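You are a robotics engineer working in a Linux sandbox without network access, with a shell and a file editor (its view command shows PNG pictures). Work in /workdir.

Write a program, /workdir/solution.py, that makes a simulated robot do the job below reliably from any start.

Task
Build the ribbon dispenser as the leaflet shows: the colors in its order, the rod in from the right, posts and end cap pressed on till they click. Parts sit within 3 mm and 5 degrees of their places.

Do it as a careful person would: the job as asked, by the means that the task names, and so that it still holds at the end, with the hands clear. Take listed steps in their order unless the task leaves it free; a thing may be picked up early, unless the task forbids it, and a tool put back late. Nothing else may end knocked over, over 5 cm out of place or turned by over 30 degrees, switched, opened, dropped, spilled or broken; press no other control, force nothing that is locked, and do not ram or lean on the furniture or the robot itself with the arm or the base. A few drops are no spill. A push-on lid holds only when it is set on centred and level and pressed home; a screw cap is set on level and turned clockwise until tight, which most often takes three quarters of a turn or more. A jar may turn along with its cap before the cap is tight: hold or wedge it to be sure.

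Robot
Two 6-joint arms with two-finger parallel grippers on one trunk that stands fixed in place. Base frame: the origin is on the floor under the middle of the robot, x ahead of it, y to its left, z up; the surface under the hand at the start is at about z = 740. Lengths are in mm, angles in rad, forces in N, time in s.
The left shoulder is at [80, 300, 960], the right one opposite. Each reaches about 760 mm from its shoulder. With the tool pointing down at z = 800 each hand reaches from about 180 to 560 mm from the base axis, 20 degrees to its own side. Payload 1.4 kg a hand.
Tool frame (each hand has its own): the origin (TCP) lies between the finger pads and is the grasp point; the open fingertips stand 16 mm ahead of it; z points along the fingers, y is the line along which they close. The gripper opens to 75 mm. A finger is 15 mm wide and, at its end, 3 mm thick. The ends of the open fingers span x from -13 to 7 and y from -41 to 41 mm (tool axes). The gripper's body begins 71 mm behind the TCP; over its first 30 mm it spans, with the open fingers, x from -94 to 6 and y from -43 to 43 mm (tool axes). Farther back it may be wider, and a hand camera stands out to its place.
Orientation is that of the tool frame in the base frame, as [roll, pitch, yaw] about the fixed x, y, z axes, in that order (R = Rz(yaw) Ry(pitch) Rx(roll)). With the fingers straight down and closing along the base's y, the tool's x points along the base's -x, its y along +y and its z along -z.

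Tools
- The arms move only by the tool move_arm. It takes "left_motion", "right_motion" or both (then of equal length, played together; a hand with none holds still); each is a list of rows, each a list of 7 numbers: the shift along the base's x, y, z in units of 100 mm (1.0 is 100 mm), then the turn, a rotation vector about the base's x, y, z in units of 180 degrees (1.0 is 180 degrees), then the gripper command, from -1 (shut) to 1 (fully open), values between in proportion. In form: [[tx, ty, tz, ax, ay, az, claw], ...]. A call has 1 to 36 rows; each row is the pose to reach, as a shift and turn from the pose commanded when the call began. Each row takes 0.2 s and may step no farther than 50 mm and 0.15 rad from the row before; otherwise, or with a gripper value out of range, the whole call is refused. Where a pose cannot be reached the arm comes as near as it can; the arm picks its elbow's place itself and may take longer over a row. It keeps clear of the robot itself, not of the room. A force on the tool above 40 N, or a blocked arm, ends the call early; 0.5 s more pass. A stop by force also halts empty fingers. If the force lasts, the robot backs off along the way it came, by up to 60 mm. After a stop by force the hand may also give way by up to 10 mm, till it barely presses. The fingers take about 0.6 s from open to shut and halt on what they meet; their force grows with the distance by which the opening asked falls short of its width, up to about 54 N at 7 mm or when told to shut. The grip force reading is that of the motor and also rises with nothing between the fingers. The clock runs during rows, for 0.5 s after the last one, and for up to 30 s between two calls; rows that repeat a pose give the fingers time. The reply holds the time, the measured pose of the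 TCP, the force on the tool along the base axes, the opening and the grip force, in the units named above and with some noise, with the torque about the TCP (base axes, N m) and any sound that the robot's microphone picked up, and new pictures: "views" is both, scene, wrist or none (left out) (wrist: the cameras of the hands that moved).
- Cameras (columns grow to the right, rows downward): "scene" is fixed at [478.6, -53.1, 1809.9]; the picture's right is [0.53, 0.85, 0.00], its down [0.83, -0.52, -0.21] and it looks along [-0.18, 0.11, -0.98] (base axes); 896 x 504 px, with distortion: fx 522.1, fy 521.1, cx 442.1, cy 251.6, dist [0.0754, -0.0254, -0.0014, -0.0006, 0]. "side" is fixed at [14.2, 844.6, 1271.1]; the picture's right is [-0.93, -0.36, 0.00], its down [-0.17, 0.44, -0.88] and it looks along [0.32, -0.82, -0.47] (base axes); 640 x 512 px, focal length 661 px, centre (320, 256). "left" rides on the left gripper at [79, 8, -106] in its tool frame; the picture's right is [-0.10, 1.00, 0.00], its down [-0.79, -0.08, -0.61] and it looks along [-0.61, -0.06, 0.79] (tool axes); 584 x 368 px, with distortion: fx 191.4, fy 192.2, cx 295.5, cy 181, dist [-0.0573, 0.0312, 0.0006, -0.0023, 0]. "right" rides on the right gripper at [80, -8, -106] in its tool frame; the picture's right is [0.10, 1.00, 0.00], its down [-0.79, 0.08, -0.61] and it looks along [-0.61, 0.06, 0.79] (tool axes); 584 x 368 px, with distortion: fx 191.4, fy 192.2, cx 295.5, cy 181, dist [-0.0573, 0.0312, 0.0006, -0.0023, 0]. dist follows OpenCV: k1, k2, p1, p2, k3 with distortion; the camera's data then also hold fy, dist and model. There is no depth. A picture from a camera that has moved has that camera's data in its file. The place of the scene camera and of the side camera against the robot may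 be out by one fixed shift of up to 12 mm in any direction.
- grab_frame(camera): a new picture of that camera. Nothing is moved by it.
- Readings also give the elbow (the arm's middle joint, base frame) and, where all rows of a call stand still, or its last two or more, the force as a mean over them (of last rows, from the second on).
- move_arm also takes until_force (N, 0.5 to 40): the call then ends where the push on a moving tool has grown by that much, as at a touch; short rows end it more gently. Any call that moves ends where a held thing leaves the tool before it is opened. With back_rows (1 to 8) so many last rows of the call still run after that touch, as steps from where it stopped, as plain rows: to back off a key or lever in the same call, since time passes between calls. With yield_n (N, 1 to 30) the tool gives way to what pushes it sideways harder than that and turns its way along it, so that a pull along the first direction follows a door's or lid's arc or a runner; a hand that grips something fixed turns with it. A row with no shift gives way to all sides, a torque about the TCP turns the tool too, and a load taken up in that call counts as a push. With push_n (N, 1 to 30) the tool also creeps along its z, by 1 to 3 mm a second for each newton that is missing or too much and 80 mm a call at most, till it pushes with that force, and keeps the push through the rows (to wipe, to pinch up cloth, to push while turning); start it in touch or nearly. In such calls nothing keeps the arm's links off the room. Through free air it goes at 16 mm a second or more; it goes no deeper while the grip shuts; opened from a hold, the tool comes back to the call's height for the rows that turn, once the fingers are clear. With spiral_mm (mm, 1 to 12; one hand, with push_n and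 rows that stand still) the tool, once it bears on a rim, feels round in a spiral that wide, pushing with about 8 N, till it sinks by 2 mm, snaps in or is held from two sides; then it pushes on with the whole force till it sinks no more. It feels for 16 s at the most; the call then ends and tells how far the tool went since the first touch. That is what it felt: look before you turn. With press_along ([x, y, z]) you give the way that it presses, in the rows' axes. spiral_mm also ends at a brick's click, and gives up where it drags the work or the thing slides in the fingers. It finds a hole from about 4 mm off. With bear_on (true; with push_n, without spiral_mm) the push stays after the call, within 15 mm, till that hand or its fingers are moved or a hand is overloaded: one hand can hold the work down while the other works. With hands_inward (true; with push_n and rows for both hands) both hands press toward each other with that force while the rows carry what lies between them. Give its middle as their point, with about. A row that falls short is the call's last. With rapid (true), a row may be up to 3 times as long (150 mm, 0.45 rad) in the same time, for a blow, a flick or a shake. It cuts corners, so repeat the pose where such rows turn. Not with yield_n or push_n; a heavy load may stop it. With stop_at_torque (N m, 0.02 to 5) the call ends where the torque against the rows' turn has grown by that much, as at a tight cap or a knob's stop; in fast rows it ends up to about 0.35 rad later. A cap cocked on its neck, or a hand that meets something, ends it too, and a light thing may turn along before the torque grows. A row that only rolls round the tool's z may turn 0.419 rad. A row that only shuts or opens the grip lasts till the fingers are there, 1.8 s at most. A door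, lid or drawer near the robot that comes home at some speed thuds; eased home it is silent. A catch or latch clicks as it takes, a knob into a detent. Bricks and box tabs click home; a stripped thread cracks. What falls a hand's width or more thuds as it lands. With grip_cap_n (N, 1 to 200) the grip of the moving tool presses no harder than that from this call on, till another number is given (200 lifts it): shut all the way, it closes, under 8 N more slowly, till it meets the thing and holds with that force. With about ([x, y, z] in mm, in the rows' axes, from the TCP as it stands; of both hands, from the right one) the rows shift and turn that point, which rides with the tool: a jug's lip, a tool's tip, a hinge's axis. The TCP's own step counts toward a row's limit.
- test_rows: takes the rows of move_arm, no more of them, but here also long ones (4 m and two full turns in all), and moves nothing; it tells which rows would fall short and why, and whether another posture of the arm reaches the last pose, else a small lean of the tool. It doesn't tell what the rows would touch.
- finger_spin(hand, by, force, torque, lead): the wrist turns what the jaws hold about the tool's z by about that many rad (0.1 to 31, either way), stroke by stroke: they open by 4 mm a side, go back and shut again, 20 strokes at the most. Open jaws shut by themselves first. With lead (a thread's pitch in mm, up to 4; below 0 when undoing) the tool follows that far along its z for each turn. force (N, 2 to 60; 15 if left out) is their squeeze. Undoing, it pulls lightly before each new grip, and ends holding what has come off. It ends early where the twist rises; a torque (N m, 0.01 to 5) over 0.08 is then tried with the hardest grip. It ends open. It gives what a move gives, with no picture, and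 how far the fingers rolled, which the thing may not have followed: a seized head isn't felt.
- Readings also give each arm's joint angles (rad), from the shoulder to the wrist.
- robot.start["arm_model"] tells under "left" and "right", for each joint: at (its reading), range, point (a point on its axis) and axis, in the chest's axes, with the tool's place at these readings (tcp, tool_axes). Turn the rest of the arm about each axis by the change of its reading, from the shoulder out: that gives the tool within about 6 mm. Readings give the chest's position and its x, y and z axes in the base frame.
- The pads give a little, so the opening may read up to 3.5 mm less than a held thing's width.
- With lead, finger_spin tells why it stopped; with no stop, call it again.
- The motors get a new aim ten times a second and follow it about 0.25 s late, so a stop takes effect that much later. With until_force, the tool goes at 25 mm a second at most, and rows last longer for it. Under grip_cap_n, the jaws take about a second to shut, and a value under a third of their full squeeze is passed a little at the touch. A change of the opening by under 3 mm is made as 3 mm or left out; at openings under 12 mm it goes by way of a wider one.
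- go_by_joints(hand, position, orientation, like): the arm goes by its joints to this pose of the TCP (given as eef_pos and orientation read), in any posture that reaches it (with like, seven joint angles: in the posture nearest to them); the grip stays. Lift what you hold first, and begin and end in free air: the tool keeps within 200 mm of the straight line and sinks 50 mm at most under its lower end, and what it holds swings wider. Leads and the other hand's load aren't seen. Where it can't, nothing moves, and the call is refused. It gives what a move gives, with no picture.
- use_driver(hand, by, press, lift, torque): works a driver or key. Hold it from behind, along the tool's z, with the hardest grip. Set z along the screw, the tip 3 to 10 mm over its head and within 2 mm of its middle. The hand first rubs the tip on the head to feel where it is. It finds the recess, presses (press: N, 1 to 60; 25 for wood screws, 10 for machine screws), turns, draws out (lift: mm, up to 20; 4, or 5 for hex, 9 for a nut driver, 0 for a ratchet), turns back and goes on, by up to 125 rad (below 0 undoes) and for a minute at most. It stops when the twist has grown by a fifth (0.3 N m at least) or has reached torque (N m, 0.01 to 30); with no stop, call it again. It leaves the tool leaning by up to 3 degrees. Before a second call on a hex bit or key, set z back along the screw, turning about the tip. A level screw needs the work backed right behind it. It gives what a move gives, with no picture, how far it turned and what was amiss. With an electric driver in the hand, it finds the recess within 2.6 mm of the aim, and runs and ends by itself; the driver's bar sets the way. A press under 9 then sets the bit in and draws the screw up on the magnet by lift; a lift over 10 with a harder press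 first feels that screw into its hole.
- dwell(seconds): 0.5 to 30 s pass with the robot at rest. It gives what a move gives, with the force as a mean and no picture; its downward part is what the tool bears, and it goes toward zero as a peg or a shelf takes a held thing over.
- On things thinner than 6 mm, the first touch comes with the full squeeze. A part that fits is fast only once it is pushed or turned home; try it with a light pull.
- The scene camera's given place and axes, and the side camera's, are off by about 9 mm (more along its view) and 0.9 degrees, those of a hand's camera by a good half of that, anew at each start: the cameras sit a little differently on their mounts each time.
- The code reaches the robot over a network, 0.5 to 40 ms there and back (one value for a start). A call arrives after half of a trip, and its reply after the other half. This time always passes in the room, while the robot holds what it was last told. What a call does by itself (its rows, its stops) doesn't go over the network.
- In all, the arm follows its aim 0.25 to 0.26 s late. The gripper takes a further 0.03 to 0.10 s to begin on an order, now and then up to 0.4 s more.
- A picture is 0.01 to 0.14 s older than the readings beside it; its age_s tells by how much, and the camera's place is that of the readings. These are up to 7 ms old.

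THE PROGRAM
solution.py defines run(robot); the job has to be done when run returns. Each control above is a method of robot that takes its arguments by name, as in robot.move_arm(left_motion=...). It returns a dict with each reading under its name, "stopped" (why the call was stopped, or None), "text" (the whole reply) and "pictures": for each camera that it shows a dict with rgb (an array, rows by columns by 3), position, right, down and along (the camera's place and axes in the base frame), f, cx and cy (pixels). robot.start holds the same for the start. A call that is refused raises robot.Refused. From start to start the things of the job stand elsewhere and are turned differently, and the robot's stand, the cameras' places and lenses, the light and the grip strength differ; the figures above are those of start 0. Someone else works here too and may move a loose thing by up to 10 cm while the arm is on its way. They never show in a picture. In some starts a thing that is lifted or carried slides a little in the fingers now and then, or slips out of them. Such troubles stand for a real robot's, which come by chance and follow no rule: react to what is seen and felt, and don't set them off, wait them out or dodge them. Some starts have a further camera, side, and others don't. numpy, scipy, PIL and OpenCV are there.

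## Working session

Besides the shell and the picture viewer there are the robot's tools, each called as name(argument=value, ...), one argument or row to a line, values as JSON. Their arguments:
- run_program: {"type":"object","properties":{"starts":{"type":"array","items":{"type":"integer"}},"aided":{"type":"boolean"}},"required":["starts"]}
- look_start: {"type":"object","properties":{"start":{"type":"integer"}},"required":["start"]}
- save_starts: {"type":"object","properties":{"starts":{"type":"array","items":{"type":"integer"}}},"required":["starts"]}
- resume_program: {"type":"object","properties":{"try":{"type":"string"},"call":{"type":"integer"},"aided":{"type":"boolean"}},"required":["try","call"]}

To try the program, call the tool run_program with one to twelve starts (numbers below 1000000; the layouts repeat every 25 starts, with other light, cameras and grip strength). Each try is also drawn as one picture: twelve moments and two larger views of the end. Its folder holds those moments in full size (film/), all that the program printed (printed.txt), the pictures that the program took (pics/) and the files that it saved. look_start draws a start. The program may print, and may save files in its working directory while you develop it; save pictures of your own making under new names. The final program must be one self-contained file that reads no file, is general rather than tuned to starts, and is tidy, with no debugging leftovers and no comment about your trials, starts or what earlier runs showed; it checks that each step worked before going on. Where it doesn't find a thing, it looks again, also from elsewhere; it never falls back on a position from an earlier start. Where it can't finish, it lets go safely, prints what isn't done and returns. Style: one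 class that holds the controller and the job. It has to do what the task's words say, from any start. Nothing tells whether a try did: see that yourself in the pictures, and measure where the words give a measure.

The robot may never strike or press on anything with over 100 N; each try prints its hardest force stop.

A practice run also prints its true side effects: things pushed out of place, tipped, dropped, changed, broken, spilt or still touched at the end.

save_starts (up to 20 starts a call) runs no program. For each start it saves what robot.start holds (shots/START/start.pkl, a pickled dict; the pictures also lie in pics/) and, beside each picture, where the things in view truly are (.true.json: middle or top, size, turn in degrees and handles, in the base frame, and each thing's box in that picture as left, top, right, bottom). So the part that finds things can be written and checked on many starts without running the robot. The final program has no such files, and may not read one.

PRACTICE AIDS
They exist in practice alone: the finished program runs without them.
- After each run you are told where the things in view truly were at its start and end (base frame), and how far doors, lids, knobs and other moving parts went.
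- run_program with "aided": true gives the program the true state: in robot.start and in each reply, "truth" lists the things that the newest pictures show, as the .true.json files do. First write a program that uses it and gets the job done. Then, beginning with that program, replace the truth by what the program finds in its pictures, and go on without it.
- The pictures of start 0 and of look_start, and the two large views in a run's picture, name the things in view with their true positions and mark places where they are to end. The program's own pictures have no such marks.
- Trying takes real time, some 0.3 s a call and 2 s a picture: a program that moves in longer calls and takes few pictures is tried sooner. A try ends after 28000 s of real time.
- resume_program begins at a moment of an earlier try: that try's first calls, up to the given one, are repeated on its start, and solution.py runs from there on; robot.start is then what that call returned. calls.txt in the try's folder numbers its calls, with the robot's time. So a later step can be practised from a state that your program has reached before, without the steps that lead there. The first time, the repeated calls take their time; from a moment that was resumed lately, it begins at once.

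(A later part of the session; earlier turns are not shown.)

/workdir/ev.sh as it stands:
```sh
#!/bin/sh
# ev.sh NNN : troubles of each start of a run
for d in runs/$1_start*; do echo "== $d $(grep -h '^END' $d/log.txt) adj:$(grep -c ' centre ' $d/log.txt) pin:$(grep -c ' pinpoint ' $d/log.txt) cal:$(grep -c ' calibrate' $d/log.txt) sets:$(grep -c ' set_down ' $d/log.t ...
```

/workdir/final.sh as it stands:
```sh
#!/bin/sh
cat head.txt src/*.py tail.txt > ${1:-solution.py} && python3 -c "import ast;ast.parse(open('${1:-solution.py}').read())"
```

```bash
cd /workdir && cp -r src src_043 && ./ev.sh 043 && ./final.sh && wc solution.py && awk 'length>145{print FILENAME": "FNR": "length}' solution.py
```

```text
== runs/043_start64 END 14 87 pictures, cpu 76 odd [21, 29] 272 MB adj:0 pin:0 cal:2 sets:4
== runs/043_start75 END 14 128 pictures, cpu 121 odd [15, 9] 350 MB adj:4 pin:4 cal:1 sets:4
   ! 75 stopped in row 7 (left hand): the held thing left the tool; the commanded pose is now the measured one
HALT stopped in row 7 (left hand): the held thing left the tool; the commanded pose is now the measured one
HALT the post is not where it was
   ! 406 stopped in row 21 (right hand): the held thing left the tool; the commanded pose is now the measured one
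HALT stopped in row 21 (right hand): the held thing left the tool; the commanded pose is now the measured one
== runs/043_start76 END 14 107 pictures, cpu 76 odd [14, 31] 287 MB adj:6 pin:1 cal:2 sets:4
   ! 223 stopped in row 4 (right hand): the held thing left the tool; the commanded pose is now the measured one
HALT stopped in row 4 (right hand): the held thing left the tool; the commanded pose is now the measured one
== runs/043_start77 END 14 78 pictures, cpu 51 odd [11, 23] 269 MB adj:3 pin:0 cal:1 sets:2
== runs/043_start78 END 14 91 pictures, cpu 67 odd [19, 14] 273 MB adj:8 pin:0 cal:1 sets:3
== runs/043_start79 END 14 99 pictures, cpu 77 odd [23, 23] 318 MB adj:2 pin:2 cal:1 sets:7
   ! 33 left hand out of reach, approached as far as the arm can: row 1 (row 1: joint 6 at its end (1 is at the shoulder); short b
HALT a pose was out of reach
   ! 37 left hand out of reach, approached as far as the arm can: row 1 (row 1: joint 6 at its end (1 is at the shoulder); short b
HALT the post is not where it was
   ! 257 stopped in row 4 (right hand): the held thing left the tool; the commanded pose is now the measured one
HALT stopped in row 4 (right hand): the held thing left the tool; the commanded pose is now the measured one
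== runs/043_start80 END 14 104 pictures, cpu 81 odd [19, 17] 292 MB adj:2 pin:2 cal:1 sets:5
   ! 342 stopped in row 7 (right hand): the held thing left the tool; the commanded pose is now the measured one
HALT stopped in row 7 (right hand): the held thing left the tool; the commanded pose is now the measured one
   ! 364 stopped in row 6 (left hand): the held thing left the tool; the commanded pose is now the measured one
HALT stopped in row 6 (left hand): the held thing left the tool; the commanded pose is now the measured one
== runs/043_start81 END 14 114 pictures, cpu 76 odd [33, 20] 294 MB adj:3 pin:1 cal:1 sets:4
HALT the divider jams short of its seat
HALT the post is not where it was
   ! 331 left hand out of reach, approached as far as the arm can: row 6 (row 6: the arm would meet the robot's body; short by 5.0
HALT a pose was out of reach
  2495  17004 134675 solution.py
```

View /workdir/runs/043_start80/film.png

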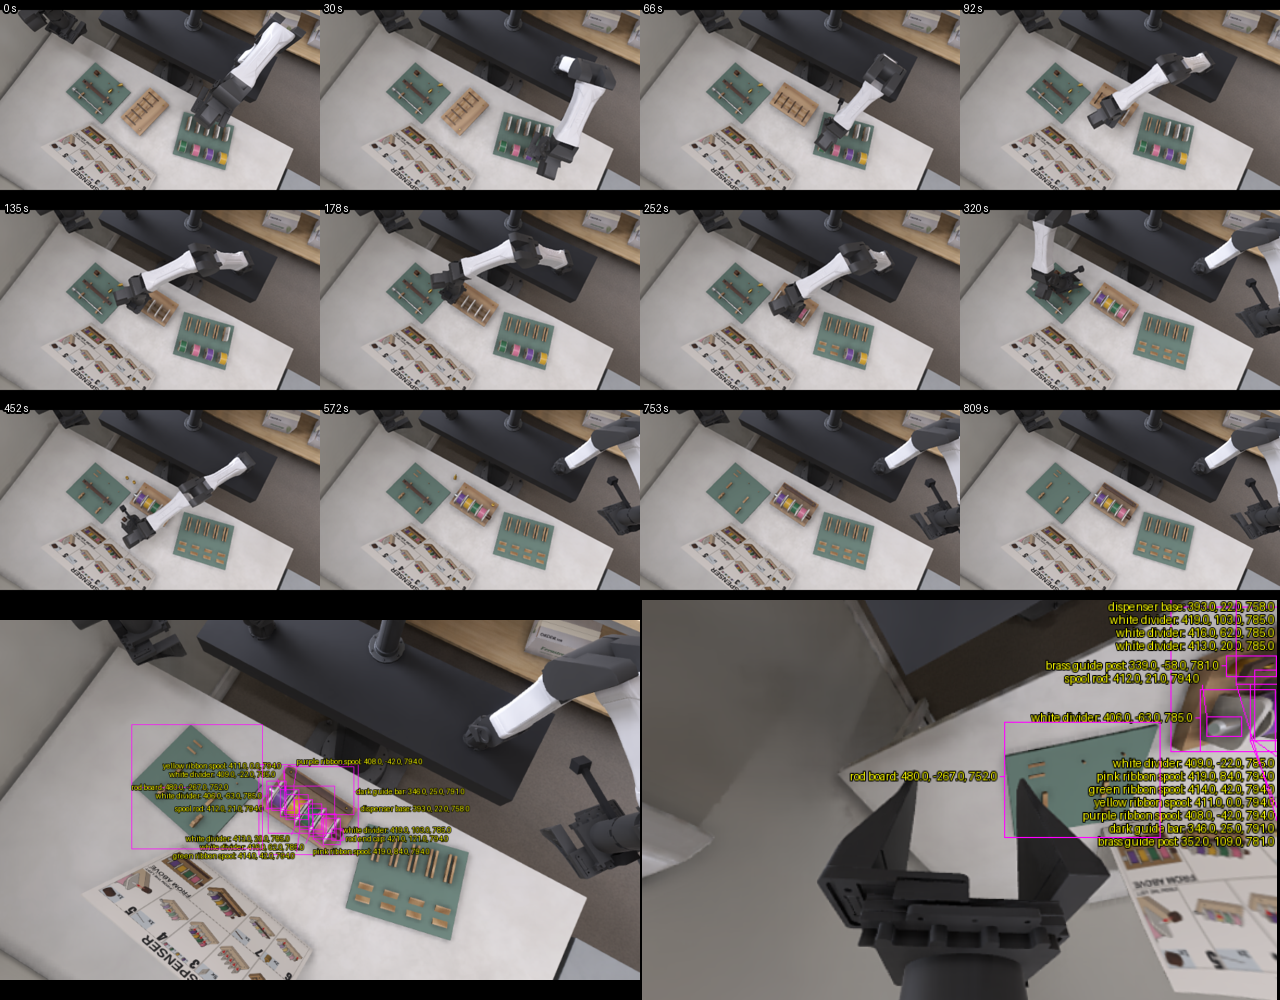

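run_program(
  starts=[82,83,84,85,86,87,88,89,90,91],
)

```text
start 82: the program ran to its end; ended at 822 s after 451 calls; force stops 0; side effects: none; picture: runs/044_start82/film.png
truly, at the start (base frame, mm): dispenser base middle [365.0, 118.0, 758.0], turned -177.0 degrees; white divider middle [333.0, 476.0, 779.0], turned -98.0 degrees; white divider middle [327.0, 431.0, 779.0], turned -98.0 degrees; white divider middle [320.0, 385.0, 779.0], turned -98.0 degrees; white divider middle [314.0, 340.0, 779.0], turned -98.0 degrees; white divider middle [308.0, 294.0, 779.0], turned -98.0 degrees; pink ribbon spool middle [431.0, 338.0, 776.0], turned -8.0 degrees; green ribbon spool middle [423.0, 275.0, 776.0], turned -8.0 degrees; yellow ribbon spool middle [448.0, 465.0, 776.0], turned -8.0 degrees; purple ribbon spool middle [440.0, 402.0, 776.0], turned -8.0 degrees; spool rod middle [485.0, -234.0, 764.0], turned -175.0 degrees; dark guide bar middle [419.0, -239.0, 760.0], turned -85.0 degrees; rod end cap middle [350.0, -320.0, 759.0], turned 5.0 degrees; brass guide post middle [270.0, -163.0, 748.0], turned 141.0 degrees; brass guide post middle [340.0, -203.0, 756.0], turned -4.0 degrees; spool board middle [375.0, 378.0, 750.0], turned -98.0 degrees
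truly, at the end (base frame, mm): dispenser base middle [385.0, 28.0, 758.0], turned -91.0 degrees; white divider middle [403.0, -56.0, 785.0], turned -91.0 degrees; white divider middle [403.0, -14.0, 785.0], turned -91.0 degrees; white divider middle [404.0, 28.0, 785.0], turned -91.0 degrees; white divider middle [405.0, 70.0, 785.0], turned -91.0 degrees; white divider middle [406.0, 111.0, 785.0], turned -91.0 degrees; pink ribbon spool middle [406.0, 92.0, 794.0], turned -1.0 degrees; green ribbon spool middle [405.0, 50.0, 794.0], turned -1.0 degrees; yellow ribbon spool middle [403.0, 8.0, 794.0], turned -1.0 degrees; purple ribbon spool middle [404.0, -34.0, 794.0], turned 4.0 degrees; spool rod middle [404.0, 28.0, 794.0], turned 179.0 degrees; dark guide bar middle [337.0, 29.0, 791.0], turned -92.0 degrees; rod end cap middle [406.0, 129.0, 794.0], turned 179.0 degrees; brass guide post middle [335.0, -54.0, 781.0], turned 89.0 degrees; brass guide post middle [339.0, 113.0, 781.0], turned 98.0 degrees; spool board middle [375.0, 378.0, 750.0], turned -98.0 degrees
The dispenser is built.

start 83: the program ran to its end; ended at 681 s after 388 calls; force stops 0; side effects: none; picture: runs/044_start83/film.png
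truly, at the start (base frame, mm): dispenser base middle [360.0, 51.0, 758.0], turned 89.0 degrees; white divider middle [291.0, 472.0, 779.0], turned -85.0 degrees; white divider middle [296.0, 426.0, 779.0], turned -85.0 degrees; white divider middle [300.0, 380.0, 779.0], turned -85.0 degrees; white divider middle [305.0, 334.0, 779.0], turned -85.0 degrees; white divider middle [309.0, 289.0, 779.0], turned -85.0 degrees; pink ribbon spool middle [419.0, 359.0, 776.0], turned 5.0 degrees; green ribbon spool middle [425.0, 296.0, 776.0], turned 5.0 degrees; yellow ribbon spool middle [406.0, 487.0, 776.0], turned 5.0 degrees; purple ribbon spool middle [413.0, 423.0, 776.0], turned 5.0 degrees; spool rod middle [479.0, -227.0, 764.0], turned 177.0 degrees; dark guide bar middle [414.0, -222.0, 760.0], turned -93.0 degrees; rod end cap middle [334.0, -293.0, 759.0], turned -3.0 degrees; brass guide post middle [310.0, -131.0, 756.0], turned -24.0 degrees; brass guide post middle [326.0, -238.0, 756.0], turned -147.0 degrees; spool board middle [355.0, 385.0, 750.0], turned -85.0 degrees
truly, at the end (base frame, mm): dispenser base middle [407.0, 49.0, 758.0], turned -90.0 degrees; white divider middle [426.0, -35.0, 785.0], turned -90.0 degrees; white divider middle [426.0, 7.0, 785.0], turned -90.0 degrees; white divider middle [426.0, 49.0, 785.0], turned -90.0 degrees; white divider middle [426.0, 91.0, 785.0], turned -90.0 degrees; white divider middle [426.0, 134.0, 785.0], turned -90.0 degrees; pink ribbon spool middle [427.0, 113.0, 794.0], turned 0.0 degrees; green ribbon spool middle [427.0, 72.0, 794.0], turned 0.0 degrees; yellow ribbon spool middle [426.0, 30.0, 794.0], turned 0.0 degrees; purple ribbon spool middle [427.0, -12.0, 794.0], turned 0.0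 degrees; spool rod middle [425.0, 49.0, 794.0], turned 180.0 degrees; dark guide bar middle [359.0, 49.0, 791.0], turned -90.0 degrees; rod end cap middle [425.0, 150.0, 794.0], turned 180.0 degrees; brass guide post middle [359.0, -35.0, 781.0], turned -109.0 degrees; brass guide post middle [359.0, 133.0, 781.0], turned -177.0 degrees; spool board middle [355.0, 385.0, 750.0], turned -85.0 degrees
The dispenser is built.

start 84: the program ran to its end; ended at 1213 s after 694 calls; force stops 0; side effects: none; picture: runs/044_start84/film.png
truly, at the start (base frame, mm): dispenser base middle [494.0, 25.0, 758.0], turned 146.0 degrees; white divider middle [326.0, 392.0, 779.0], turned -87.0 degrees; white divider middle [328.0, 346.0, 779.0], turned -87.0 degrees; white divider middle [331.0, 300.0, 779.0], turned -87.0 degrees; white divider middle [334.0, 254.0, 779.0], turned -87.0 degrees; white divider middle [336.0, 208.0, 779.0], turned -87.0 degrees; pink ribbon spool middle [449.0, 274.0, 776.0], turned 3.0 degrees; green ribbon spool middle [452.0, 210.0, 776.0], turned 3.0 degrees; yellow ribbon spool middle [441.0, 402.0, 776.0], turned 3.0 degrees; purple ribbon spool middle [445.0, 338.0, 776.0], turned 3.0 degrees; spool rod middle [518.0, -291.0, 764.0], turned -168.0 degrees; dark guide bar middle [454.0, -303.0, 760.0], turned -78.0 degrees; rod end cap middle [395.0, -391.0, 759.0], turned 12.0 degrees; brass guide post middle [341.0, -237.0, 756.0], turned 115.0 degrees; brass guide post middle [378.0, -288.0, 756.0], turned -86.0 degrees; rod board middle [449.0, -304.0, 752.0], turned -78.0 degrees
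truly, at the end (base frame, mm): dispenser base middle [387.0, 6.0, 758.0], turned -90.0 degrees; white divider middle [408.0, 7.0, 785.0], turned -90.0 degrees; white divider middle [408.0, -34.0, 785.0], turned -90.0 degrees; white divider middle [407.0, -79.0, 785.0], turned 90.0 degrees; white divider middle [407.0, 48.0, 785.0], turned -90.0 degrees; white divider middle [407.0, 90.0, 785.0], turned -90.0 degrees; pink ribbon spool middle [408.0, 70.0, 794.0], turned 0.0 degrees; green ribbon spool middle [407.0, 28.0, 794.0], turned 0.0 degrees; yellow ribbon spool middle [408.0, -12.0, 794.0], turned 180.0 degrees; purple ribbon spool middle [403.0, -49.0, 823.0], turned -75.0 degrees; spool rod middle [405.0, -175.0, 790.0], turned 59.0 degrees; dark guide bar middle [454.0, -303.0, 760.0], turned -79.0 degrees; rod end cap middle [516.0, 435.0, 751.0], turned -143.0 degrees; brass guide post middle [334.0, -211.0, 763.0], turned 144.0 degrees; brass guide post middle [345.0, -301.0, 763.0], turned -104.0 degrees; rod board middle [449.0, -304.0, 752.0], turned -79.0 degrees
Stopped, because the fingers did not close on the rod.
Not done: end cap, post, post, bar

start 85: the program ran to its end; ended at 664 s after 379 calls; force stops 0; side effects: none; picture: runs/044_start85/film.png
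truly, at the start (base frame, mm): dispenser base middle [481.0, 60.0, 758.0], turned 23.0 degrees; white divider middle [345.0, 468.0, 779.0], turned -89.0 degrees; white divider middle [345.0, 422.0, 779.0], turned -89.0 degrees; white divider middle [346.0, 376.0, 779.0], turned -89.0 degrees; white divider middle [347.0, 330.0, 779.0], turned -89.0 degrees; white divider middle [348.0, 284.0, 779.0], turned -89.0 degrees; pink ribbon spool middle [462.0, 346.0, 776.0], turned 1.0 degrees; green ribbon spool middle [463.0, 282.0, 776.0], turned 1.0 degrees; yellow ribbon spool middle [460.0, 474.0, 776.0], turned 1.0 degrees; purple ribbon spool middle [461.0, 410.0, 776.0], turned 1.0 degrees; spool rod middle [566.0, -215.0, 764.0], turned 178.0 degrees; dark guide bar middle [500.0, -211.0, 760.0], turned -92.0 degrees; rod end cap middle [421.0, -282.0, 759.0], turned -3.0 degrees; brass guide post middle [429.0, -150.0, 756.0], turned 23.0 degrees; brass guide post middle [422.0, -217.0, 756.0], turned -40.0 degrees; spool board middle [401.0, 377.0, 750.0], turned -89.0 degrees
truly, at the end (base frame, mm): dispenser base middle [380.0, 63.0, 758.0], turned -89.0 degrees; white divider middle [401.0, -19.0, 785.0], turned -89.0 degrees; white divider middle [400.0, 21.0, 785.0], turned -89.0 degrees; white divider middle [399.0, 63.0, 785.0], turned -89.0 degrees; white divider middle [398.0, 105.0, 785.0], turned -89.0 degrees; white divider middle [398.0, 147.0, 785.0], turned -89.0 degrees; pink ribbon spool middle [399.0, 126.0, 794.0], turned -179.0 degrees; green ribbon spool middle [400.0, 85.0, 794.0], turned -179.0 degrees; yellow ribbon spool middle [400.0, 44.0, 794.0], turned -179.0 degrees; purple ribbon spool middle [399.0, 2.0, 794.0], turned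 1.0 degrees; spool rod middle [399.0, 64.0, 794.0], turned -179.0 degrees; dark guide bar middle [332.0, 62.0, 791.0], turned -89.0 degrees; rod end cap middle [397.0, 165.0, 794.0], turned -179.0 degrees; brass guide post middle [330.0, 146.0, 781.0], turned 0.0 degrees; brass guide post middle [333.0, -22.0, 781.0], turned 80.0 degrees; spool board middle [401.0, 377.0, 750.0], turned -89.0 degrees
The dispenser is built.

start 86: the program ran to its end; ended at 713 s after 407 calls; force stops 0; side effects: none; picture: runs/044_start86/film.png
truly, at the start (base frame, mm): dispenser base middle [463.0, -60.0, 758.0], turned -17.0 degrees; white divider middle [385.0, 345.0, 779.0], turned -93.0 degrees; white divider middle [383.0, 299.0, 779.0], turned -93.0 degrees; white divider middle [380.0, 253.0, 779.0], turned -93.0 degrees; white divider middle [378.0, 207.0, 779.0], turned -93.0 degrees; white divider middle [375.0, 161.0, 779.0], turned -93.0 degrees; pink ribbon spool middle [494.0, 215.0, 776.0], turned -3.0 degrees; green ribbon spool middle [491.0, 151.0, 776.0], turned -3.0 degrees; yellow ribbon spool middle [501.0, 343.0, 776.0], turned -3.0 degrees; purple ribbon spool middle [498.0, 279.0, 776.0], turned -3.0 degrees; spool rod middle [601.0, -323.0, 764.0], turned 177.0 degrees; dark guide bar middle [536.0, -318.0, 760.0], turned -93.0 degrees; rod end cap middle [457.0, -390.0, 759.0], turned -3.0 degrees; brass guide post middle [454.0, -218.0, 756.0], turned -9.0 degrees; brass guide post middle [471.0, -278.0, 756.0], turned -116.0 degrees; rod board middle [531.0, -318.0, 752.0], turned -93.0 degrees
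truly, at the end (base frame, mm): dispenser base middle [408.0, -25.0, 758.0], turned -88.0 degrees; white divider middle [431.0, -107.0, 785.0], turned -88.0 degrees; white divider middle [429.0, -66.0, 785.0], turned -88.0 degrees; white divider middle [428.0, -24.0, 785.0], turned -88.0 degrees; white divider middle [426.0, 18.0, 785.0], turned -88.0 degrees; white divider middle [425.0, 59.0, 785.0], turned -88.0 degrees; pink ribbon spool middle [425.0, 38.0, 794.0], turned 2.0 degrees; green ribbon spool middle [427.0, -3.0, 794.0], turned 2.0 degrees; yellow ribbon spool middle [428.0, -46.0, 794.0], turned 2.0 degrees; purple ribbon spool middle [429.0, -85.0, 794.0], turned 2.0 degrees; spool rod middle [428.0, -23.0, 794.0], turned -178.0 degrees; dark guide bar middle [360.0, -26.0, 791.0], turned 92.0 degrees; rod end cap middle [424.0, 78.0, 794.0], turned -178.0 degrees; brass guide post middle [363.0, -110.0, 781.0], turned -168.0 degrees; brass guide post middle [357.0, 57.0, 781.0], turned 108.0 degrees; rod board middle [532.0, -318.0, 752.0], turned -92.0 degrees
The dispenser is built.

start 87: the program ran to its end; ended at 668 s after 408 calls; force stops 0; side effects: none; picture: runs/044_start87/film.png
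truly, at the start (base frame, mm): dispenser base middle [348.0, 60.0, 758.0], turned 133.0 degrees; white divider middle [322.0, 479.0, 779.0], turned -86.0 degrees; white divider middle [325.0, 433.0, 779.0], turned -86.0 degrees; white divider middle [328.0, 387.0, 779.0], turned -86.0 degrees; white divider middle [331.0, 341.0, 779.0], turned -86.0 degrees; white divider middle [334.0, 296.0, 779.0], turned -86.0 degrees; pink ribbon spool middle [446.0, 363.0, 776.0], turned 4.0 degrees; green ribbon spool middle [450.0, 299.0, 776.0], turned 4.0 degrees; yellow ribbon spool middle [438.0, 491.0, 776.0], turned 4.0 degrees; purple ribbon spool middle [442.0, 427.0, 776.0], turned 4.0 degrees; spool rod middle [488.0, -239.0, 764.0], turned -180.0 degrees; dark guide bar middle [422.0, -238.0, 760.0], turned -90.0 degrees; rod end cap middle [347.0, -313.0, 759.0], turned 0.0 degrees; brass guide post middle [347.0, -158.0, 763.0], turned 90.0 degrees; brass guide post middle [348.0, -198.0, 756.0], turned -162.0 degrees; spool board middle [383.0, 391.0, 750.0], turned -86.0 degrees
truly, at the end (base frame, mm): dispenser base middle [384.0, 43.0, 758.0], turned -90.0 degrees; white divider middle [403.0, -42.0, 785.0], turned -90.0 degrees; white divider middle [403.0, 1.0, 785.0], turned -90.0 degrees; white divider middle [404.0, 42.0, 785.0], turned -90.0 degrees; white divider middle [404.0, 84.0, 785.0], turned -90.0 degrees; white divider middle [405.0, 126.0, 785.0], turned -90.0 degrees; pink ribbon spool middle [405.0, 106.0, 794.0], turned 180.0 degrees; green ribbon spool middle [403.0, 64.0, 794.0], turned 0.0 degrees; yellow ribbon spool middle [403.0, 22.0, 794.0], turned 0.0 degrees; purple ribbon spool middle [404.0, -20.0, 794.0], turned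 0.0 degrees; spool rod middle [403.0, 42.0, 794.0], turned -1.0 degrees; dark guide bar middle [336.0, 43.0, 791.0], turned -90.0 degrees; rod end cap middle [404.0, 143.0, 794.0], turned -1.0 degrees; brass guide post middle [336.0, 127.0, 781.0], turned 140.0 degrees; brass guide post middle [336.0, -41.0, 781.0], turned 162.0 degrees; spool board middle [383.0, 391.0, 750.0], turned -86.0 degrees
The dispenser is built.

start 88: the program ran to its end; ended at 612 s after 346 calls; force stops 0; side effects: none; picture: runs/044_start88/film.png
truly, at the start (base frame, mm): dispenser base middle [448.0, -2.0, 758.0], turned 16.0 degrees; white divider middle [346.0, 361.0, 779.0], turned -81.0 degrees; white divider middle [353.0, 316.0, 779.0], turned -81.0 degrees; white divider middle [361.0, 270.0, 779.0], turned -81.0 degrees; white divider middle [368.0, 225.0, 779.0], turned -81.0 degrees; white divider middle [375.0, 180.0, 779.0], turned -81.0 degrees; pink ribbon spool middle [480.0, 258.0, 776.0], turned 9.0 degrees; green ribbon spool middle [491.0, 194.0, 776.0], turned 9.0 degrees; yellow ribbon spool middle [459.0, 384.0, 776.0], turned 9.0 degrees; purple ribbon spool middle [470.0, 321.0, 776.0], turned 9.0 degrees; spool rod middle [549.0, -317.0, 764.0], turned -175.0 degrees; dark guide bar middle [484.0, -322.0, 760.0], turned -85.0 degrees; rod end cap middle [416.0, -404.0, 759.0], turned 5.0 degrees; brass guide post middle [375.0, -221.0, 756.0], turned 133.0 degrees; brass guide post middle [429.0, -279.0, 756.0], turned 164.0 degrees; spool board middle [415.0, 279.0, 750.0], turned -81.0 degrees
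truly, at the end (base frame, mm): dispenser base middle [388.0, 3.0, 758.0], turned -91.0 degrees; white divider middle [406.0, -81.0, 785.0], turned -91.0 degrees; white divider middle [407.0, -39.0, 785.0], turned -91.0 degrees; white divider middle [408.0, 3.0, 785.0], turned -91.0 degrees; white divider middle [409.0, 45.0, 785.0], turned -91.0 degrees; white divider middle [410.0, 86.0, 785.0], turned -91.0 degrees; pink ribbon spool middle [409.0, 65.0, 794.0], turned -1.0 degrees; green ribbon spool middle [408.0, 25.0, 794.0], turned -2.0 degrees; yellow ribbon spool middle [407.0, -18.0, 794.0], turned -1.0 degrees; purple ribbon spool middle [407.0, -59.0, 794.0], turned -1.0 degrees; spool rod middle [407.0, 3.0, 794.0], turned 178.0 degrees; dark guide bar middle [341.0, 5.0, 791.0], turned 89.0 degrees; rod end cap middle [410.0, 103.0, 794.0], turned -1.0 degrees; brass guide post middle [342.0, 89.0, 781.0], turned -61.0 degrees; brass guide post middle [338.0, -79.0, 781.0], turned -140.0 degrees; rod board middle [478.0, -323.0, 752.0], turned -85.0 degrees
The dispenser is built.

start 89: the program ran to its end; ended at 735 s after 441 calls; force stops 0; side effects: none; picture: runs/044_start89/film.png
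truly, at the start (base frame, mm): dispenser base middle [331.0, 151.0, 758.0], turned -159.0 degrees; white divider middle [259.0, 568.0, 779.0], turned -82.0 degrees; white divider middle [265.0, 522.0, 779.0], turned -82.0 degrees; white divider middle [271.0, 477.0, 779.0], turned -82.0 degrees; white divider middle [277.0, 431.0, 779.0], turned -82.0 degrees; white divider middle [284.0, 386.0, 779.0], turned -82.0 degrees; pink ribbon spool middle [390.0, 461.0, 776.0], turned 8.0 degrees; green ribbon spool middle [399.0, 397.0, 776.0], turned 8.0 degrees; yellow ribbon spool middle [373.0, 587.0, 776.0], turned 8.0 degrees; purple ribbon spool middle [382.0, 524.0, 776.0], turned 8.0 degrees; spool rod middle [436.0, -111.0, 764.0], turned 180.0 degrees; dark guide bar middle [370.0, -109.0, 760.0], turned -90.0 degrees; rod end cap middle [294.0, -184.0, 759.0], turned 0.0 degrees; brass guide post middle [276.0, 0.0, 756.0], turned -153.0 degrees; brass guide post middle [323.0, -65.0, 756.0], turned -90.0 degrees; rod board middle [365.0, -109.0, 752.0], turned -90.0 degrees
truly, at the end (base frame, mm): dispenser base middle [395.0, 164.0, 758.0], turned -91.0 degrees; white divider middle [413.0, 81.0, 785.0], turned -91.0 degrees; white divider middle [414.0, 122.0, 785.0], turned -91.0 degrees; white divider middle [415.0, 164.0, 785.0], turned -91.0 degrees; white divider middle [415.0, 206.0, 785.0], turned -91.0 degrees; white divider middle [416.0, 248.0, 785.0], turned -91.0 degrees; pink ribbon spool middle [415.0, 227.0, 794.0], turned 0.0 degrees; green ribbon spool middle [414.0, 185.0, 794.0], turned -1.0 degrees; yellow ribbon spool middle [415.0, 144.0, 794.0], turned 179.0 degrees; purple ribbon spool middle [414.0, 103.0, 794.0], turned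 -1.0 degrees; spool rod middle [414.0, 165.0, 794.0], turned 179.0 degrees; dark guide bar middle [347.0, 165.0, 791.0], turned -91.0 degrees; rod end cap middle [416.0, 266.0, 794.0], turned -1.0 degrees; brass guide post middle [348.0, 249.0, 781.0], turned -153.0 degrees; brass guide post middle [346.0, 81.0, 781.0], turned -59.0 degrees; spool board middle [326.0, 484.0, 750.0], turned -82.0 degrees
The dispenser is built.

start 90: the program ran to its end; ended at 615 s after 362 calls; force stops 0; side effects: none; picture: runs/044_start90/film.png
truly, at the start (base frame, mm): dispenser base middle [414.0, 189.0, 758.0], turned 26.0 degrees; white divider middle [350.0, 543.0, 779.0], turned -74.0 degrees; white divider middle [363.0, 498.0, 779.0], turned -74.0 degrees; white divider middle [376.0, 454.0, 779.0], turned -74.0 degrees; white divider middle [388.0, 410.0, 779.0], turned -74.0 degrees; white divider middle [401.0, 366.0, 779.0], turned -74.0 degrees; pink ribbon spool middle [496.0, 455.0, 776.0], turned 16.0 degrees; green ribbon spool middle [514.0, 394.0, 776.0], turned 16.0 degrees; yellow ribbon spool middle [461.0, 578.0, 776.0], turned 16.0 degrees; purple ribbon spool middle [478.0, 517.0, 776.0], turned 16.0 degrees; spool rod middle [535.0, -89.0, 764.0], turned -162.0 degrees; dark guide bar middle [473.0, -108.0, 760.0], turned -72.0 degrees; rod end cap middle [424.0, -203.0, 759.0], turned 18.0 degrees; brass guide post middle [400.0, -38.0, 756.0], turned -95.0 degrees; brass guide post middle [432.0, -93.0, 756.0], turned 48.0 degrees; spool board middle [429.0, 469.0, 750.0], turned -74.0 degrees
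truly, at the end (base frame, mm): dispenser base middle [362.0, 136.0, 758.0], turned -91.0 degrees; white divider middle [381.0, 51.0, 785.0], turned -91.0 degrees; white divider middle [381.0, 93.0, 785.0], turned -91.0 degrees; white divider middle [382.0, 135.0, 785.0], turned -91.0 degrees; white divider middle [382.0, 177.0, 785.0], turned -90.0 degrees; white divider middle [383.0, 218.0, 785.0], turned -91.0 degrees; pink ribbon spool middle [384.0, 198.0, 794.0], turned 179.0 degrees; green ribbon spool middle [383.0, 156.0, 794.0], turned 179.0 degrees; yellow ribbon spool middle [382.0, 115.0, 794.0], turned 179.0 degrees; purple ribbon spool middle [383.0, 74.0, 794.0], turned 179.0 degrees; spool rod middle [381.0, 135.0, 794.0], turned 179.0 degrees; dark guide bar middle [314.0, 136.0, 791.0], turned -91.0 degrees; rod end cap middle [382.0, 236.0, 794.0], turned 0.0 degrees; brass guide post middle [313.0, 52.0, 781.0], turned 120.0 degrees; brass guide post middle [315.0, 220.0, 781.0], turned -12.0 degrees; spool board middle [429.0, 469.0, 750.0], turned -74.0 degrees
The dispenser is built.

start 91: the program ran to its end; ended at 663 s after 403 calls; force stops 0; side effects: none; picture: runs/044_start91/film.png
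truly, at the start (base frame, mm): dispenser base middle [355.0, -37.0, 758.0], turned 67.0 degrees; white divider middle [335.0, 376.0, 779.0], turned -97.0 degrees; white divider middle [330.0, 331.0, 779.0], turned -97.0 degrees; white divider middle [325.0, 285.0, 779.0], turned -97.0 degrees; white divider middle [319.0, 239.0, 779.0], turned -97.0 degrees; white divider middle [314.0, 194.0, 779.0], turned -97.0 degrees; pink ribbon spool middle [436.0, 240.0, 776.0], turned -7.0 degrees; green ribbon spool middle [429.0, 176.0, 776.0], turned -7.0 degrees; yellow ribbon spool middle [451.0, 367.0, 776.0], turned -7.0 degrees; purple ribbon spool middle [443.0, 303.0, 776.0], turned -7.0 degrees; spool rod middle [482.0, -331.0, 764.0], turned 173.0 degrees; dark guide bar middle [417.0, -322.0, 760.0], turned -97.0 degrees; rod end cap middle [333.0, -387.0, 759.0], turned -7.0 degrees; brass guide post middle [353.0, -233.0, 763.0], turned 83.0 degrees; brass guide post middle [346.0, -269.0, 756.0], turned 125.0 degrees; spool board middle [379.0, 279.0, 750.0], turned -97.0 degrees
truly, at the end (base frame, mm): dispenser base middle [390.0, -2.0, 758.0], turned -90.0 degrees; white divider middle [409.0, -86.0, 785.0], turned -90.0 degrees; white divider middle [409.0, -44.0, 785.0], turned -90.0 degrees; white divider middle [409.0, -2.0, 785.0], turned -90.0 degrees; white divider middle [409.0, 40.0, 785.0], turned -90.0 degrees; white divider middle [409.0, 81.0, 785.0], turned -90.0 degrees; pink ribbon spool middle [410.0, 60.0, 794.0], turned 0.0 degrees; green ribbon spool middle [410.0, 19.0, 794.0], turned 0.0 degrees; yellow ribbon spool middle [410.0, -24.0, 794.0], turned 0.0 degrees; purple ribbon spool middle [411.0, -64.0, 794.0], turned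 0.0 degrees; spool rod middle [409.0, -2.0, 794.0], turned -180.0 degrees; dark guide bar middle [342.0, -2.0, 791.0], turned -90.0 degrees; rod end cap middle [408.0, 99.0, 794.0], turned -179.0 degrees; brass guide post middle [342.0, -86.0, 781.0], turned 25.0 degrees; brass guide post middle [342.0, 82.0, 781.0], turned 180.0 degrees; rod board middle [412.0, -321.0, 752.0], turned -97.0 degrees
The dispenser is built.
```

View /workdir/runs/044_start84/film.png

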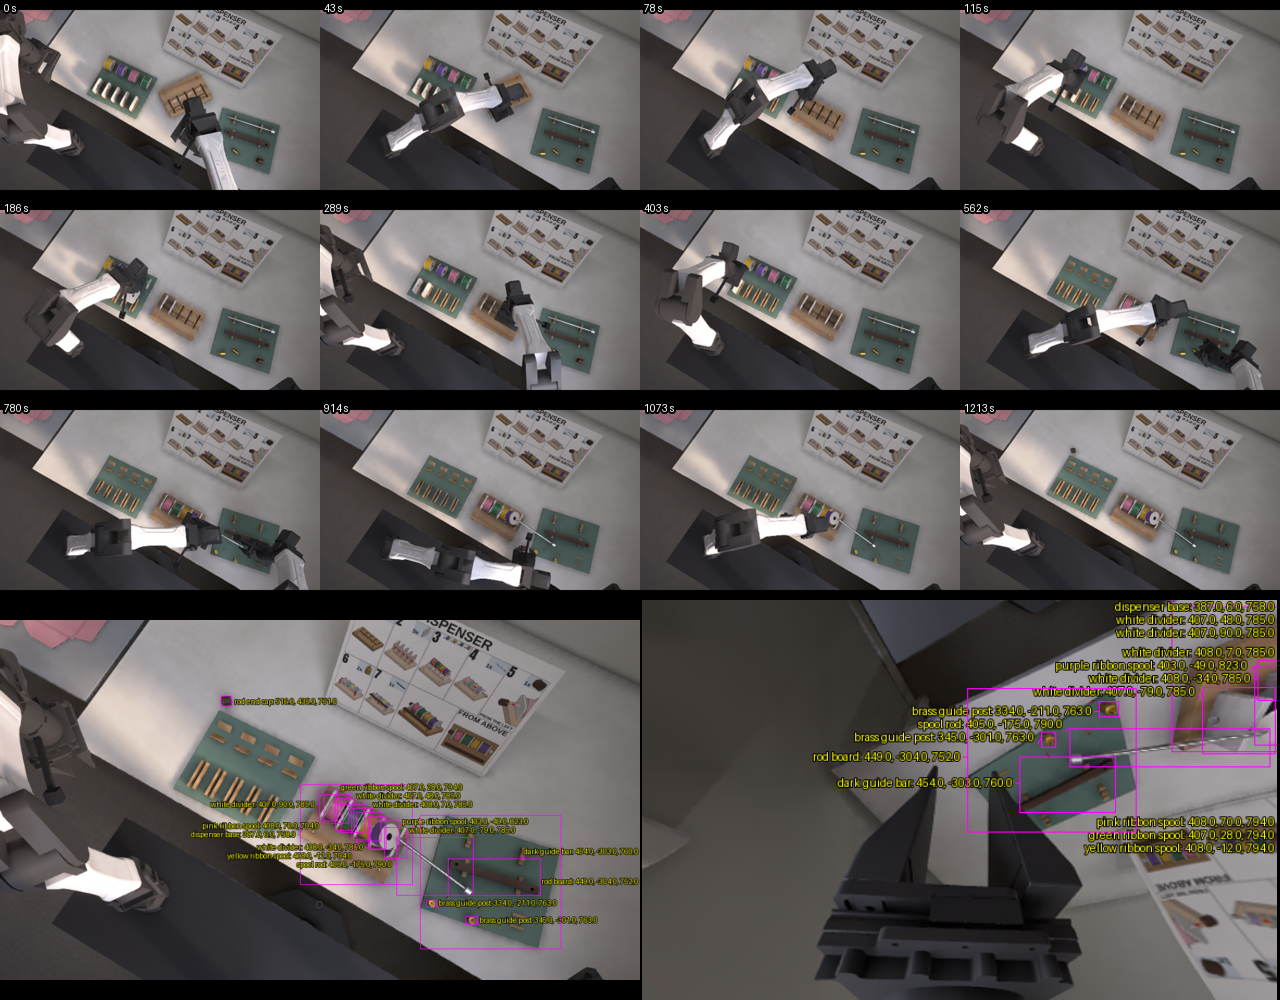

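```bash
cd /workdir && cp solution.py final_044.py && ls runs/044_start84 runs/044_start84/film && ls runs/044_start84/pics | wc -l && head -c 1200 runs/044_start84/calls.txt
```

```text
runs/044_start84:
calls.txt
film
film.png
pics
printed.txt
solution.py

runs/044_start84/film:
00_0s.png
01_43s.png
02_78s.png
03_115s.png
04_186s.png
05_289s.png
06_403s.png
07_562s.png
08_780s.png
09_914s.png
10_1073s.png
11_1213s.png
330
1 1.2 s go_by_joints
2 2.7 s go_by_joints
3 2.8 s grab_frame
4 11.8 s move_arm
5 11.8 s grab_frame
6 16.8 s move_arm
7 16.8 s grab_frame
8 21.2 s move_arm
9 21.2 s grab_frame
10 28.8 s move_arm
11 31.7 s move_arm
12 31.7 s grab_frame
13 37.6 s move_arm
14 37.6 s grab_frame
15 39.7 s move_arm
16 40.6 s move_arm
17 41.7 s move_arm
18 42.7 s move_arm
19 43.8 s move_arm
20 44.7 s move_arm
21 45.7 s move_arm
22 46.6 s move_arm
23 47.5 s move_arm
24 48.3 s move_arm
25 49.4 s move_arm
26 50.3 s move_arm
27 51.6 s move_arm
28 52.5 s move_arm
29 53.5 s move_arm
30 54.5 s move_arm
31 55.4 s move_arm
32 56.3 s move_arm
33 57.4 s move_arm
34 58.3 s move_arm
35 59.2 s move_arm
36 60.2 s move_arm
37 61.2 s move_arm
38 62.3 s move_arm
39 63.4 s move_arm
40 65.2 s move_arm
41 65.2 s grab_frame
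42 66.3 s move_arm
43 70.3 s move_arm
44 70.3 s grab_frame
45 72.4 s move_arm
46 73.5 s move_arm
47 75.1 s move_arm
48 78.0 s move_arm
49 78.0 s grab_frame
50 79.7 s move_arm
51 79.7 s grab_frame
52 81.5 s move_arm
53 82.7 s move_arm
54 82.7 s grab_frame
55 83.7 s move_arm
56 84.6 s move_arm
57 86.4 s move_arm
58 87.5 s move_arm
59 88.6 s move_arm
60 90.4 s move_arm
61 90.4 s grab_frame
62 93.8 s move_arm
63
```

```bash
cd /workdir && ls runs/044_start84/pics/*.png | sed 's/.*\///' | tr '\n' ' '; echo; grep grab runs/044_start84/calls.txt | awk '{printf "%d:%s@%s ",NR,$1,$2}'; echo; cat mont.py; grep -v "move_arm$\|grab_frame$" runs/044_start84/calls.txt
```

```text
000_left.png 000_right.png 000_scene.png 000_side.png 003_scene.png 006_right.png 008_right.png 011_left.png 015_left.png 018_left.png 050_left.png 054_left.png 060_left.png 062_left.png 065_left.png 074_left.png 076_left.png 083_left.png 085_left.png 091_left.png 094_left.png 107_left.png 109_left.png 113_right.png 117_left.png 120_left.png 128_left.png 130_left.png 134_right.png 138_left.png 142_left.png 146_left.png 148_right.png 150_right.png 156_left.png 161_right.png 163_right.png 165_right.png 168_right.png 173_right.png 182_right.png 196_right.png 217_right.png 219_right.png 221_right.png 227_right.png 229_left.png 236_left.png 238_left.png 243_left.png 249_left.png 250_right.png 253_left.png 254_right.png 262_left.png 264_left.png 270_left.png 272_left.png 277_left.png 278_right.png 281_left.png 282_right.png 291_left.png 295_left.png 296_right.png 298_left.png 299_right.png 306_left.png 308_left.png 314_left.png 316_left.png 325_left.png 327_left.png 332_left.png 334_left.png 342_left.png 344_left.png 349_left.png 351_left.png 359_left.png 361_left.png 366_left.png 368_left.png 376_left.png 378_right.png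 381_right.png 387_right.png 391_right.png 395_right.png 397_right.png 402_right.png 406_right.png 409_right.png 415_right.png 419_right.png 420_left.png 422_right.png 423_left.png 427_right.png 428_left.png 432_right.png 433_left.png 443_right.png 444_left.png 460_right.png 461_left.png 468_right.png 471_right.png 475_right.png 477_right.png 484_right.png 488_right.png 489_left.png 491_right.png 492_left.png 497_right.png 498_left.png 503_right.png 504_left.png 511_right.png 512_left.png 530_right.png 531_left.png 581_right.png 586_right.png 590_right.png 594_left.png 601_left.png 604_right.png 611_left.png 615_left.png 617_right.png 620_right.png 622_left.png 625_left.png 627_left.png 629_left.png 634_left.png 637_right.png 645_left.png 647_left.png 651_left.png 653_left.png 658_left.png 661_right.png 668_left.png 672_left.png 676_left.png 678_left.png 684_left.png 687_right.png 694_left.png 696_left.png 700_left.png 703_left.png 708_left.png 711_right.png 718_left.png 720_left.png 724_left.png 726_left.png 731_left.png 734_right.png 743_left.png 747_left.png 
1:3@2.8 2:5@11.8 3:7@16.8 4:9@21.2 5:12@31.7 6:14@37.6 7:41@65.2 8:44@70.3 9:49@78.0 10:51@79.7 11:54@82.7 12:61@90.4 13:63@93.8 14:68@102.8 15:70@104.6 16:75@110.5 17:77@114.8 18:88@129.3 19:90@134.4 20:93@144.4 21:96@157.8 22:98@175.6 23:105@186.3 24:107@191.4 25:110@201.4 26:113@230.0 27:117@234.8 28:120@244.7 29:122@249.0 30:124@251.5 31:129@259.7 32:133@274.5 33:135@276.1 34:137@277.5 35:140@280.3 36:145@285.1 37:153@293.8 38:166@310.4 39:186@335.0 40:188@336.3 41:190@337.8 42:195@343.6 43:197@347.2 44:203@362.7 45:205@364.6 46:210@369.4 47:216@380.9 48:217@381.1 49:219@382.4 50:220@382.5 51:228@394.8 52:230@399.6 53:235@409.0 54:237@410.9 55:242@423.6 56:243@423.7 57:245@425.0 58:246@425.1 59:255@439.7 60:258@448.5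 61:259@448.6 62:261@450.1 63:262@450.2 64:269@462.5 65:271@465.8 66:276@473.6 67:278@475.1 68:287@485.1 69:289@487.6 70:294@494.8 71:296@496.5 72:303@504.9 73:305@509.1 74:310@517.4 75:312@519.2 76:319@527.6 77:321@531.3 78:326@539.7 79:328@541.3 80:336@550.2 81:338@553.4 82:340@562.4 83:346@578.5 84:350@583.3 85:353@594.9 86:355@606.3 87:360@618.3 88:364@622.9 89:366@627.9 90:372@636.4 91:376@644.6 92:377@644.7 93:379@646.2 94:380@646.3 95:384@650.9 96:385@651.0 97:389@655.6 98:390@655.6 99:399@666.9 100:400@667.0 101:416@689.4 102:417@689.5 103:423@699.4 104:426@714.3 105:430@719.1 106:432@721.8 107:438@741.0 108:442@749.4 109:443@749.5 110:445@751.1 111:446@751.1 112:451@756.9 113:452@757.0 114:457@762.8 115:458@762.9 116:465@772.3 117:466@772.4 118:483@795.7 119:484@795.8 120:532@882.6 121:537@893.1 122:541@897.8 123:544@913.7 124:551@933.6 125:554@939.2 126:561@952.5 127:565@957.1 128:567@960.9 129:569@965.5 130:571@974.6 131:574@983.5 132:576@988.8 133:578@995.6 134:583@1005.5 135:586@1011.0 136:593@1023.0 137:595@1027.9 138:599@1032.4 139:601@1038.2 140:606@1047.1 141:609@1052.6 142:616@1064.5 143:619@1075.7 144:623@1080.5 145:625@1087.4 146:631@1102.6 147:634@1108.2 148:641@1120.2 149:643@1123.3 150:647@1127.8 151:649@1133.5 152:654@1140.4 153:657@1147.5 154:664@1161.0 155:666@1164.6 156:670@1169.1 157:672@1175.2 158:677@1182.1 159:680@1187.7 160:688@1199.8 161:692@1204.3 
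import sys,cv2,numpy as np
def mont(ims,cols,out,s=1):
    ims=[cv2.imread(i) if isinstance(i,str) else i for i in ims]
    if s!=1: ims=[cv2.resize(i,None,fx=s,fy=s,interpolation=cv2.INTER_CUBIC if s>1 else cv2.INTER_AREA) for i in ims]
    h=max(i.shape[0] for i in ims);w=max(i.shape[1] for i in ims)
    ims=[cv2.copyMakeBorder(i,0,h-i.shape[0],0,w-i.shape[1],cv2.BORDER_CONSTANT) for i in ims]
    while len(ims)%cols: ims.append(np.zeros_like(ims[0]))
    cv2.imwrite(out,np.vstack([np.hstack(ims[i:i+cols]) for i in range(0,len(ims),cols)]))
if __name__=='__main__':
    mont(sys.argv[4:],int(sys.argv[1]),sys.argv[3],float(sys.argv[2]))
1 1.2 s go_by_joints
2 2.7 s go_by_joints
82 122.6 s dwell
84 124.5 s go_by_joints
86 126.4 s go_by_joints
181 330.2 s dwell
250 434.6 s dwell
418 690.7 s dwell
559 946.8 s dwell
591 1018.8 s dwell
614 1060.2 s dwell
639 1116.0 s dwell
662 1155.3 s dwell
686 1196.7 s dwell
```

```bash
cd /workdir && rm -f tmp/a.png; P=runs/044_start84/pics; python3 mont.py 3 0.9 tmp/a.png $P/376_left.png $P/420_left.png $P/428_left.png $P/444_left.png $P/461_left.png $P/468_right.png $P/489_left.png $P/498_left.png $P/512_left.png $P/531_left.png $P/530_right.png $P/581_right.png
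```

```text
(no output)
```

View /workdir/tmp/a.png

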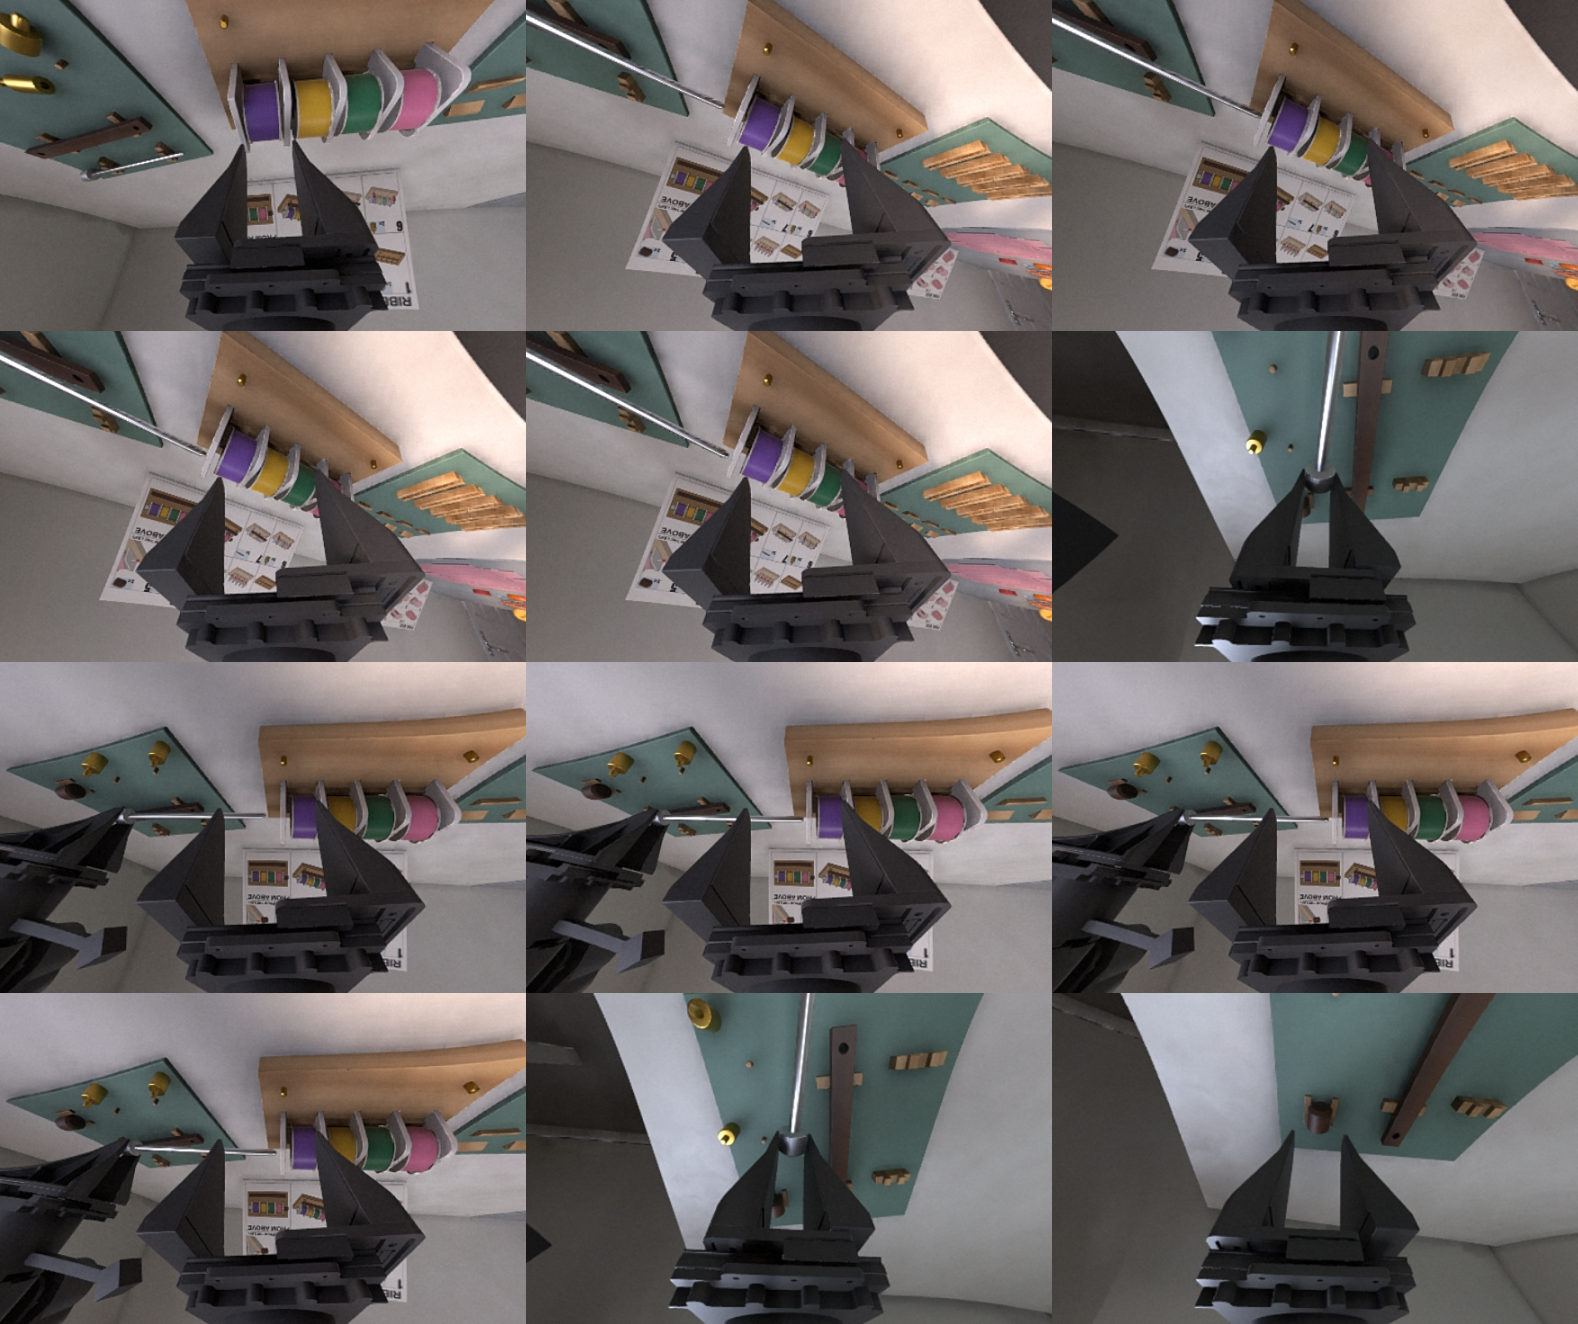

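```bash
cd /workdir && rm -f tmp/a.png; P=runs/044_start84/pics; python3 mont.py 3 0.9 tmp/a.png $P/604_right.png $P/637_right.png $P/406_right.png $P/107_left.png $P/120_left.png $P/128_left.png $P/142_left.png $P/150_right.png $P/163_right.png $P/168_right.png $P/196_right.png $P/227_right.png; grep -n "def divider_shape" -A14 src/b_shapes.py; grep -n "DIVIDER_HALF *=\|REST_Z *=\|REST_Z,.*=\|DIVIDER_HALF,.*=" src/*.py
```

```text
116:def divider_shape():
117-    t, w, h = DIVIDER_HALF
118-    corner = [(s * (w - 12 + 12 * np.cos(a)), h - 12 + 12 * np.sin(a)) for s in (-1, 1) for a in np.linspace(0, np.pi / 2, 5)]
119-    return [prism((-t, t), corner + [(-w, -h), (w, -h)], "white"),
120-            lathe([(-t - 0.05, 4.8), (t + 0.05, 4.8)], "bore", (0, 0, DIVIDER_HOLE), 0, 0.5, 12)]
121-
122-
123-def spool_shape(colour):
124-    w = SPOOL_HALF
125-    return [lathe([(-w + 1.6, SPOOL_R - 1.4), (w - 1.6, SPOOL_R - 1.4)], colour, axis=0, sides=36),
126-            lathe([(-w, SPOOL_R), (-w + 1.6, SPOOL_R)], "card", axis=0, sides=36),
127-            lathe([(w - 1.6, SPOOL_R), (w, SPOOL_R)], "card", axis=0, sides=36),
128-            lathe([(-w - 0.05, 7.2), (w + 0.05, 7.2)], "bore", axis=0)]
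129-
130-
src/b_shapes.py:79:REST_Z = 54.0
src/b_shapes.py:81:DIVIDER_HALF, DIVIDER_HOLE = (3.0, 35.0, 31.0), 10.5
```

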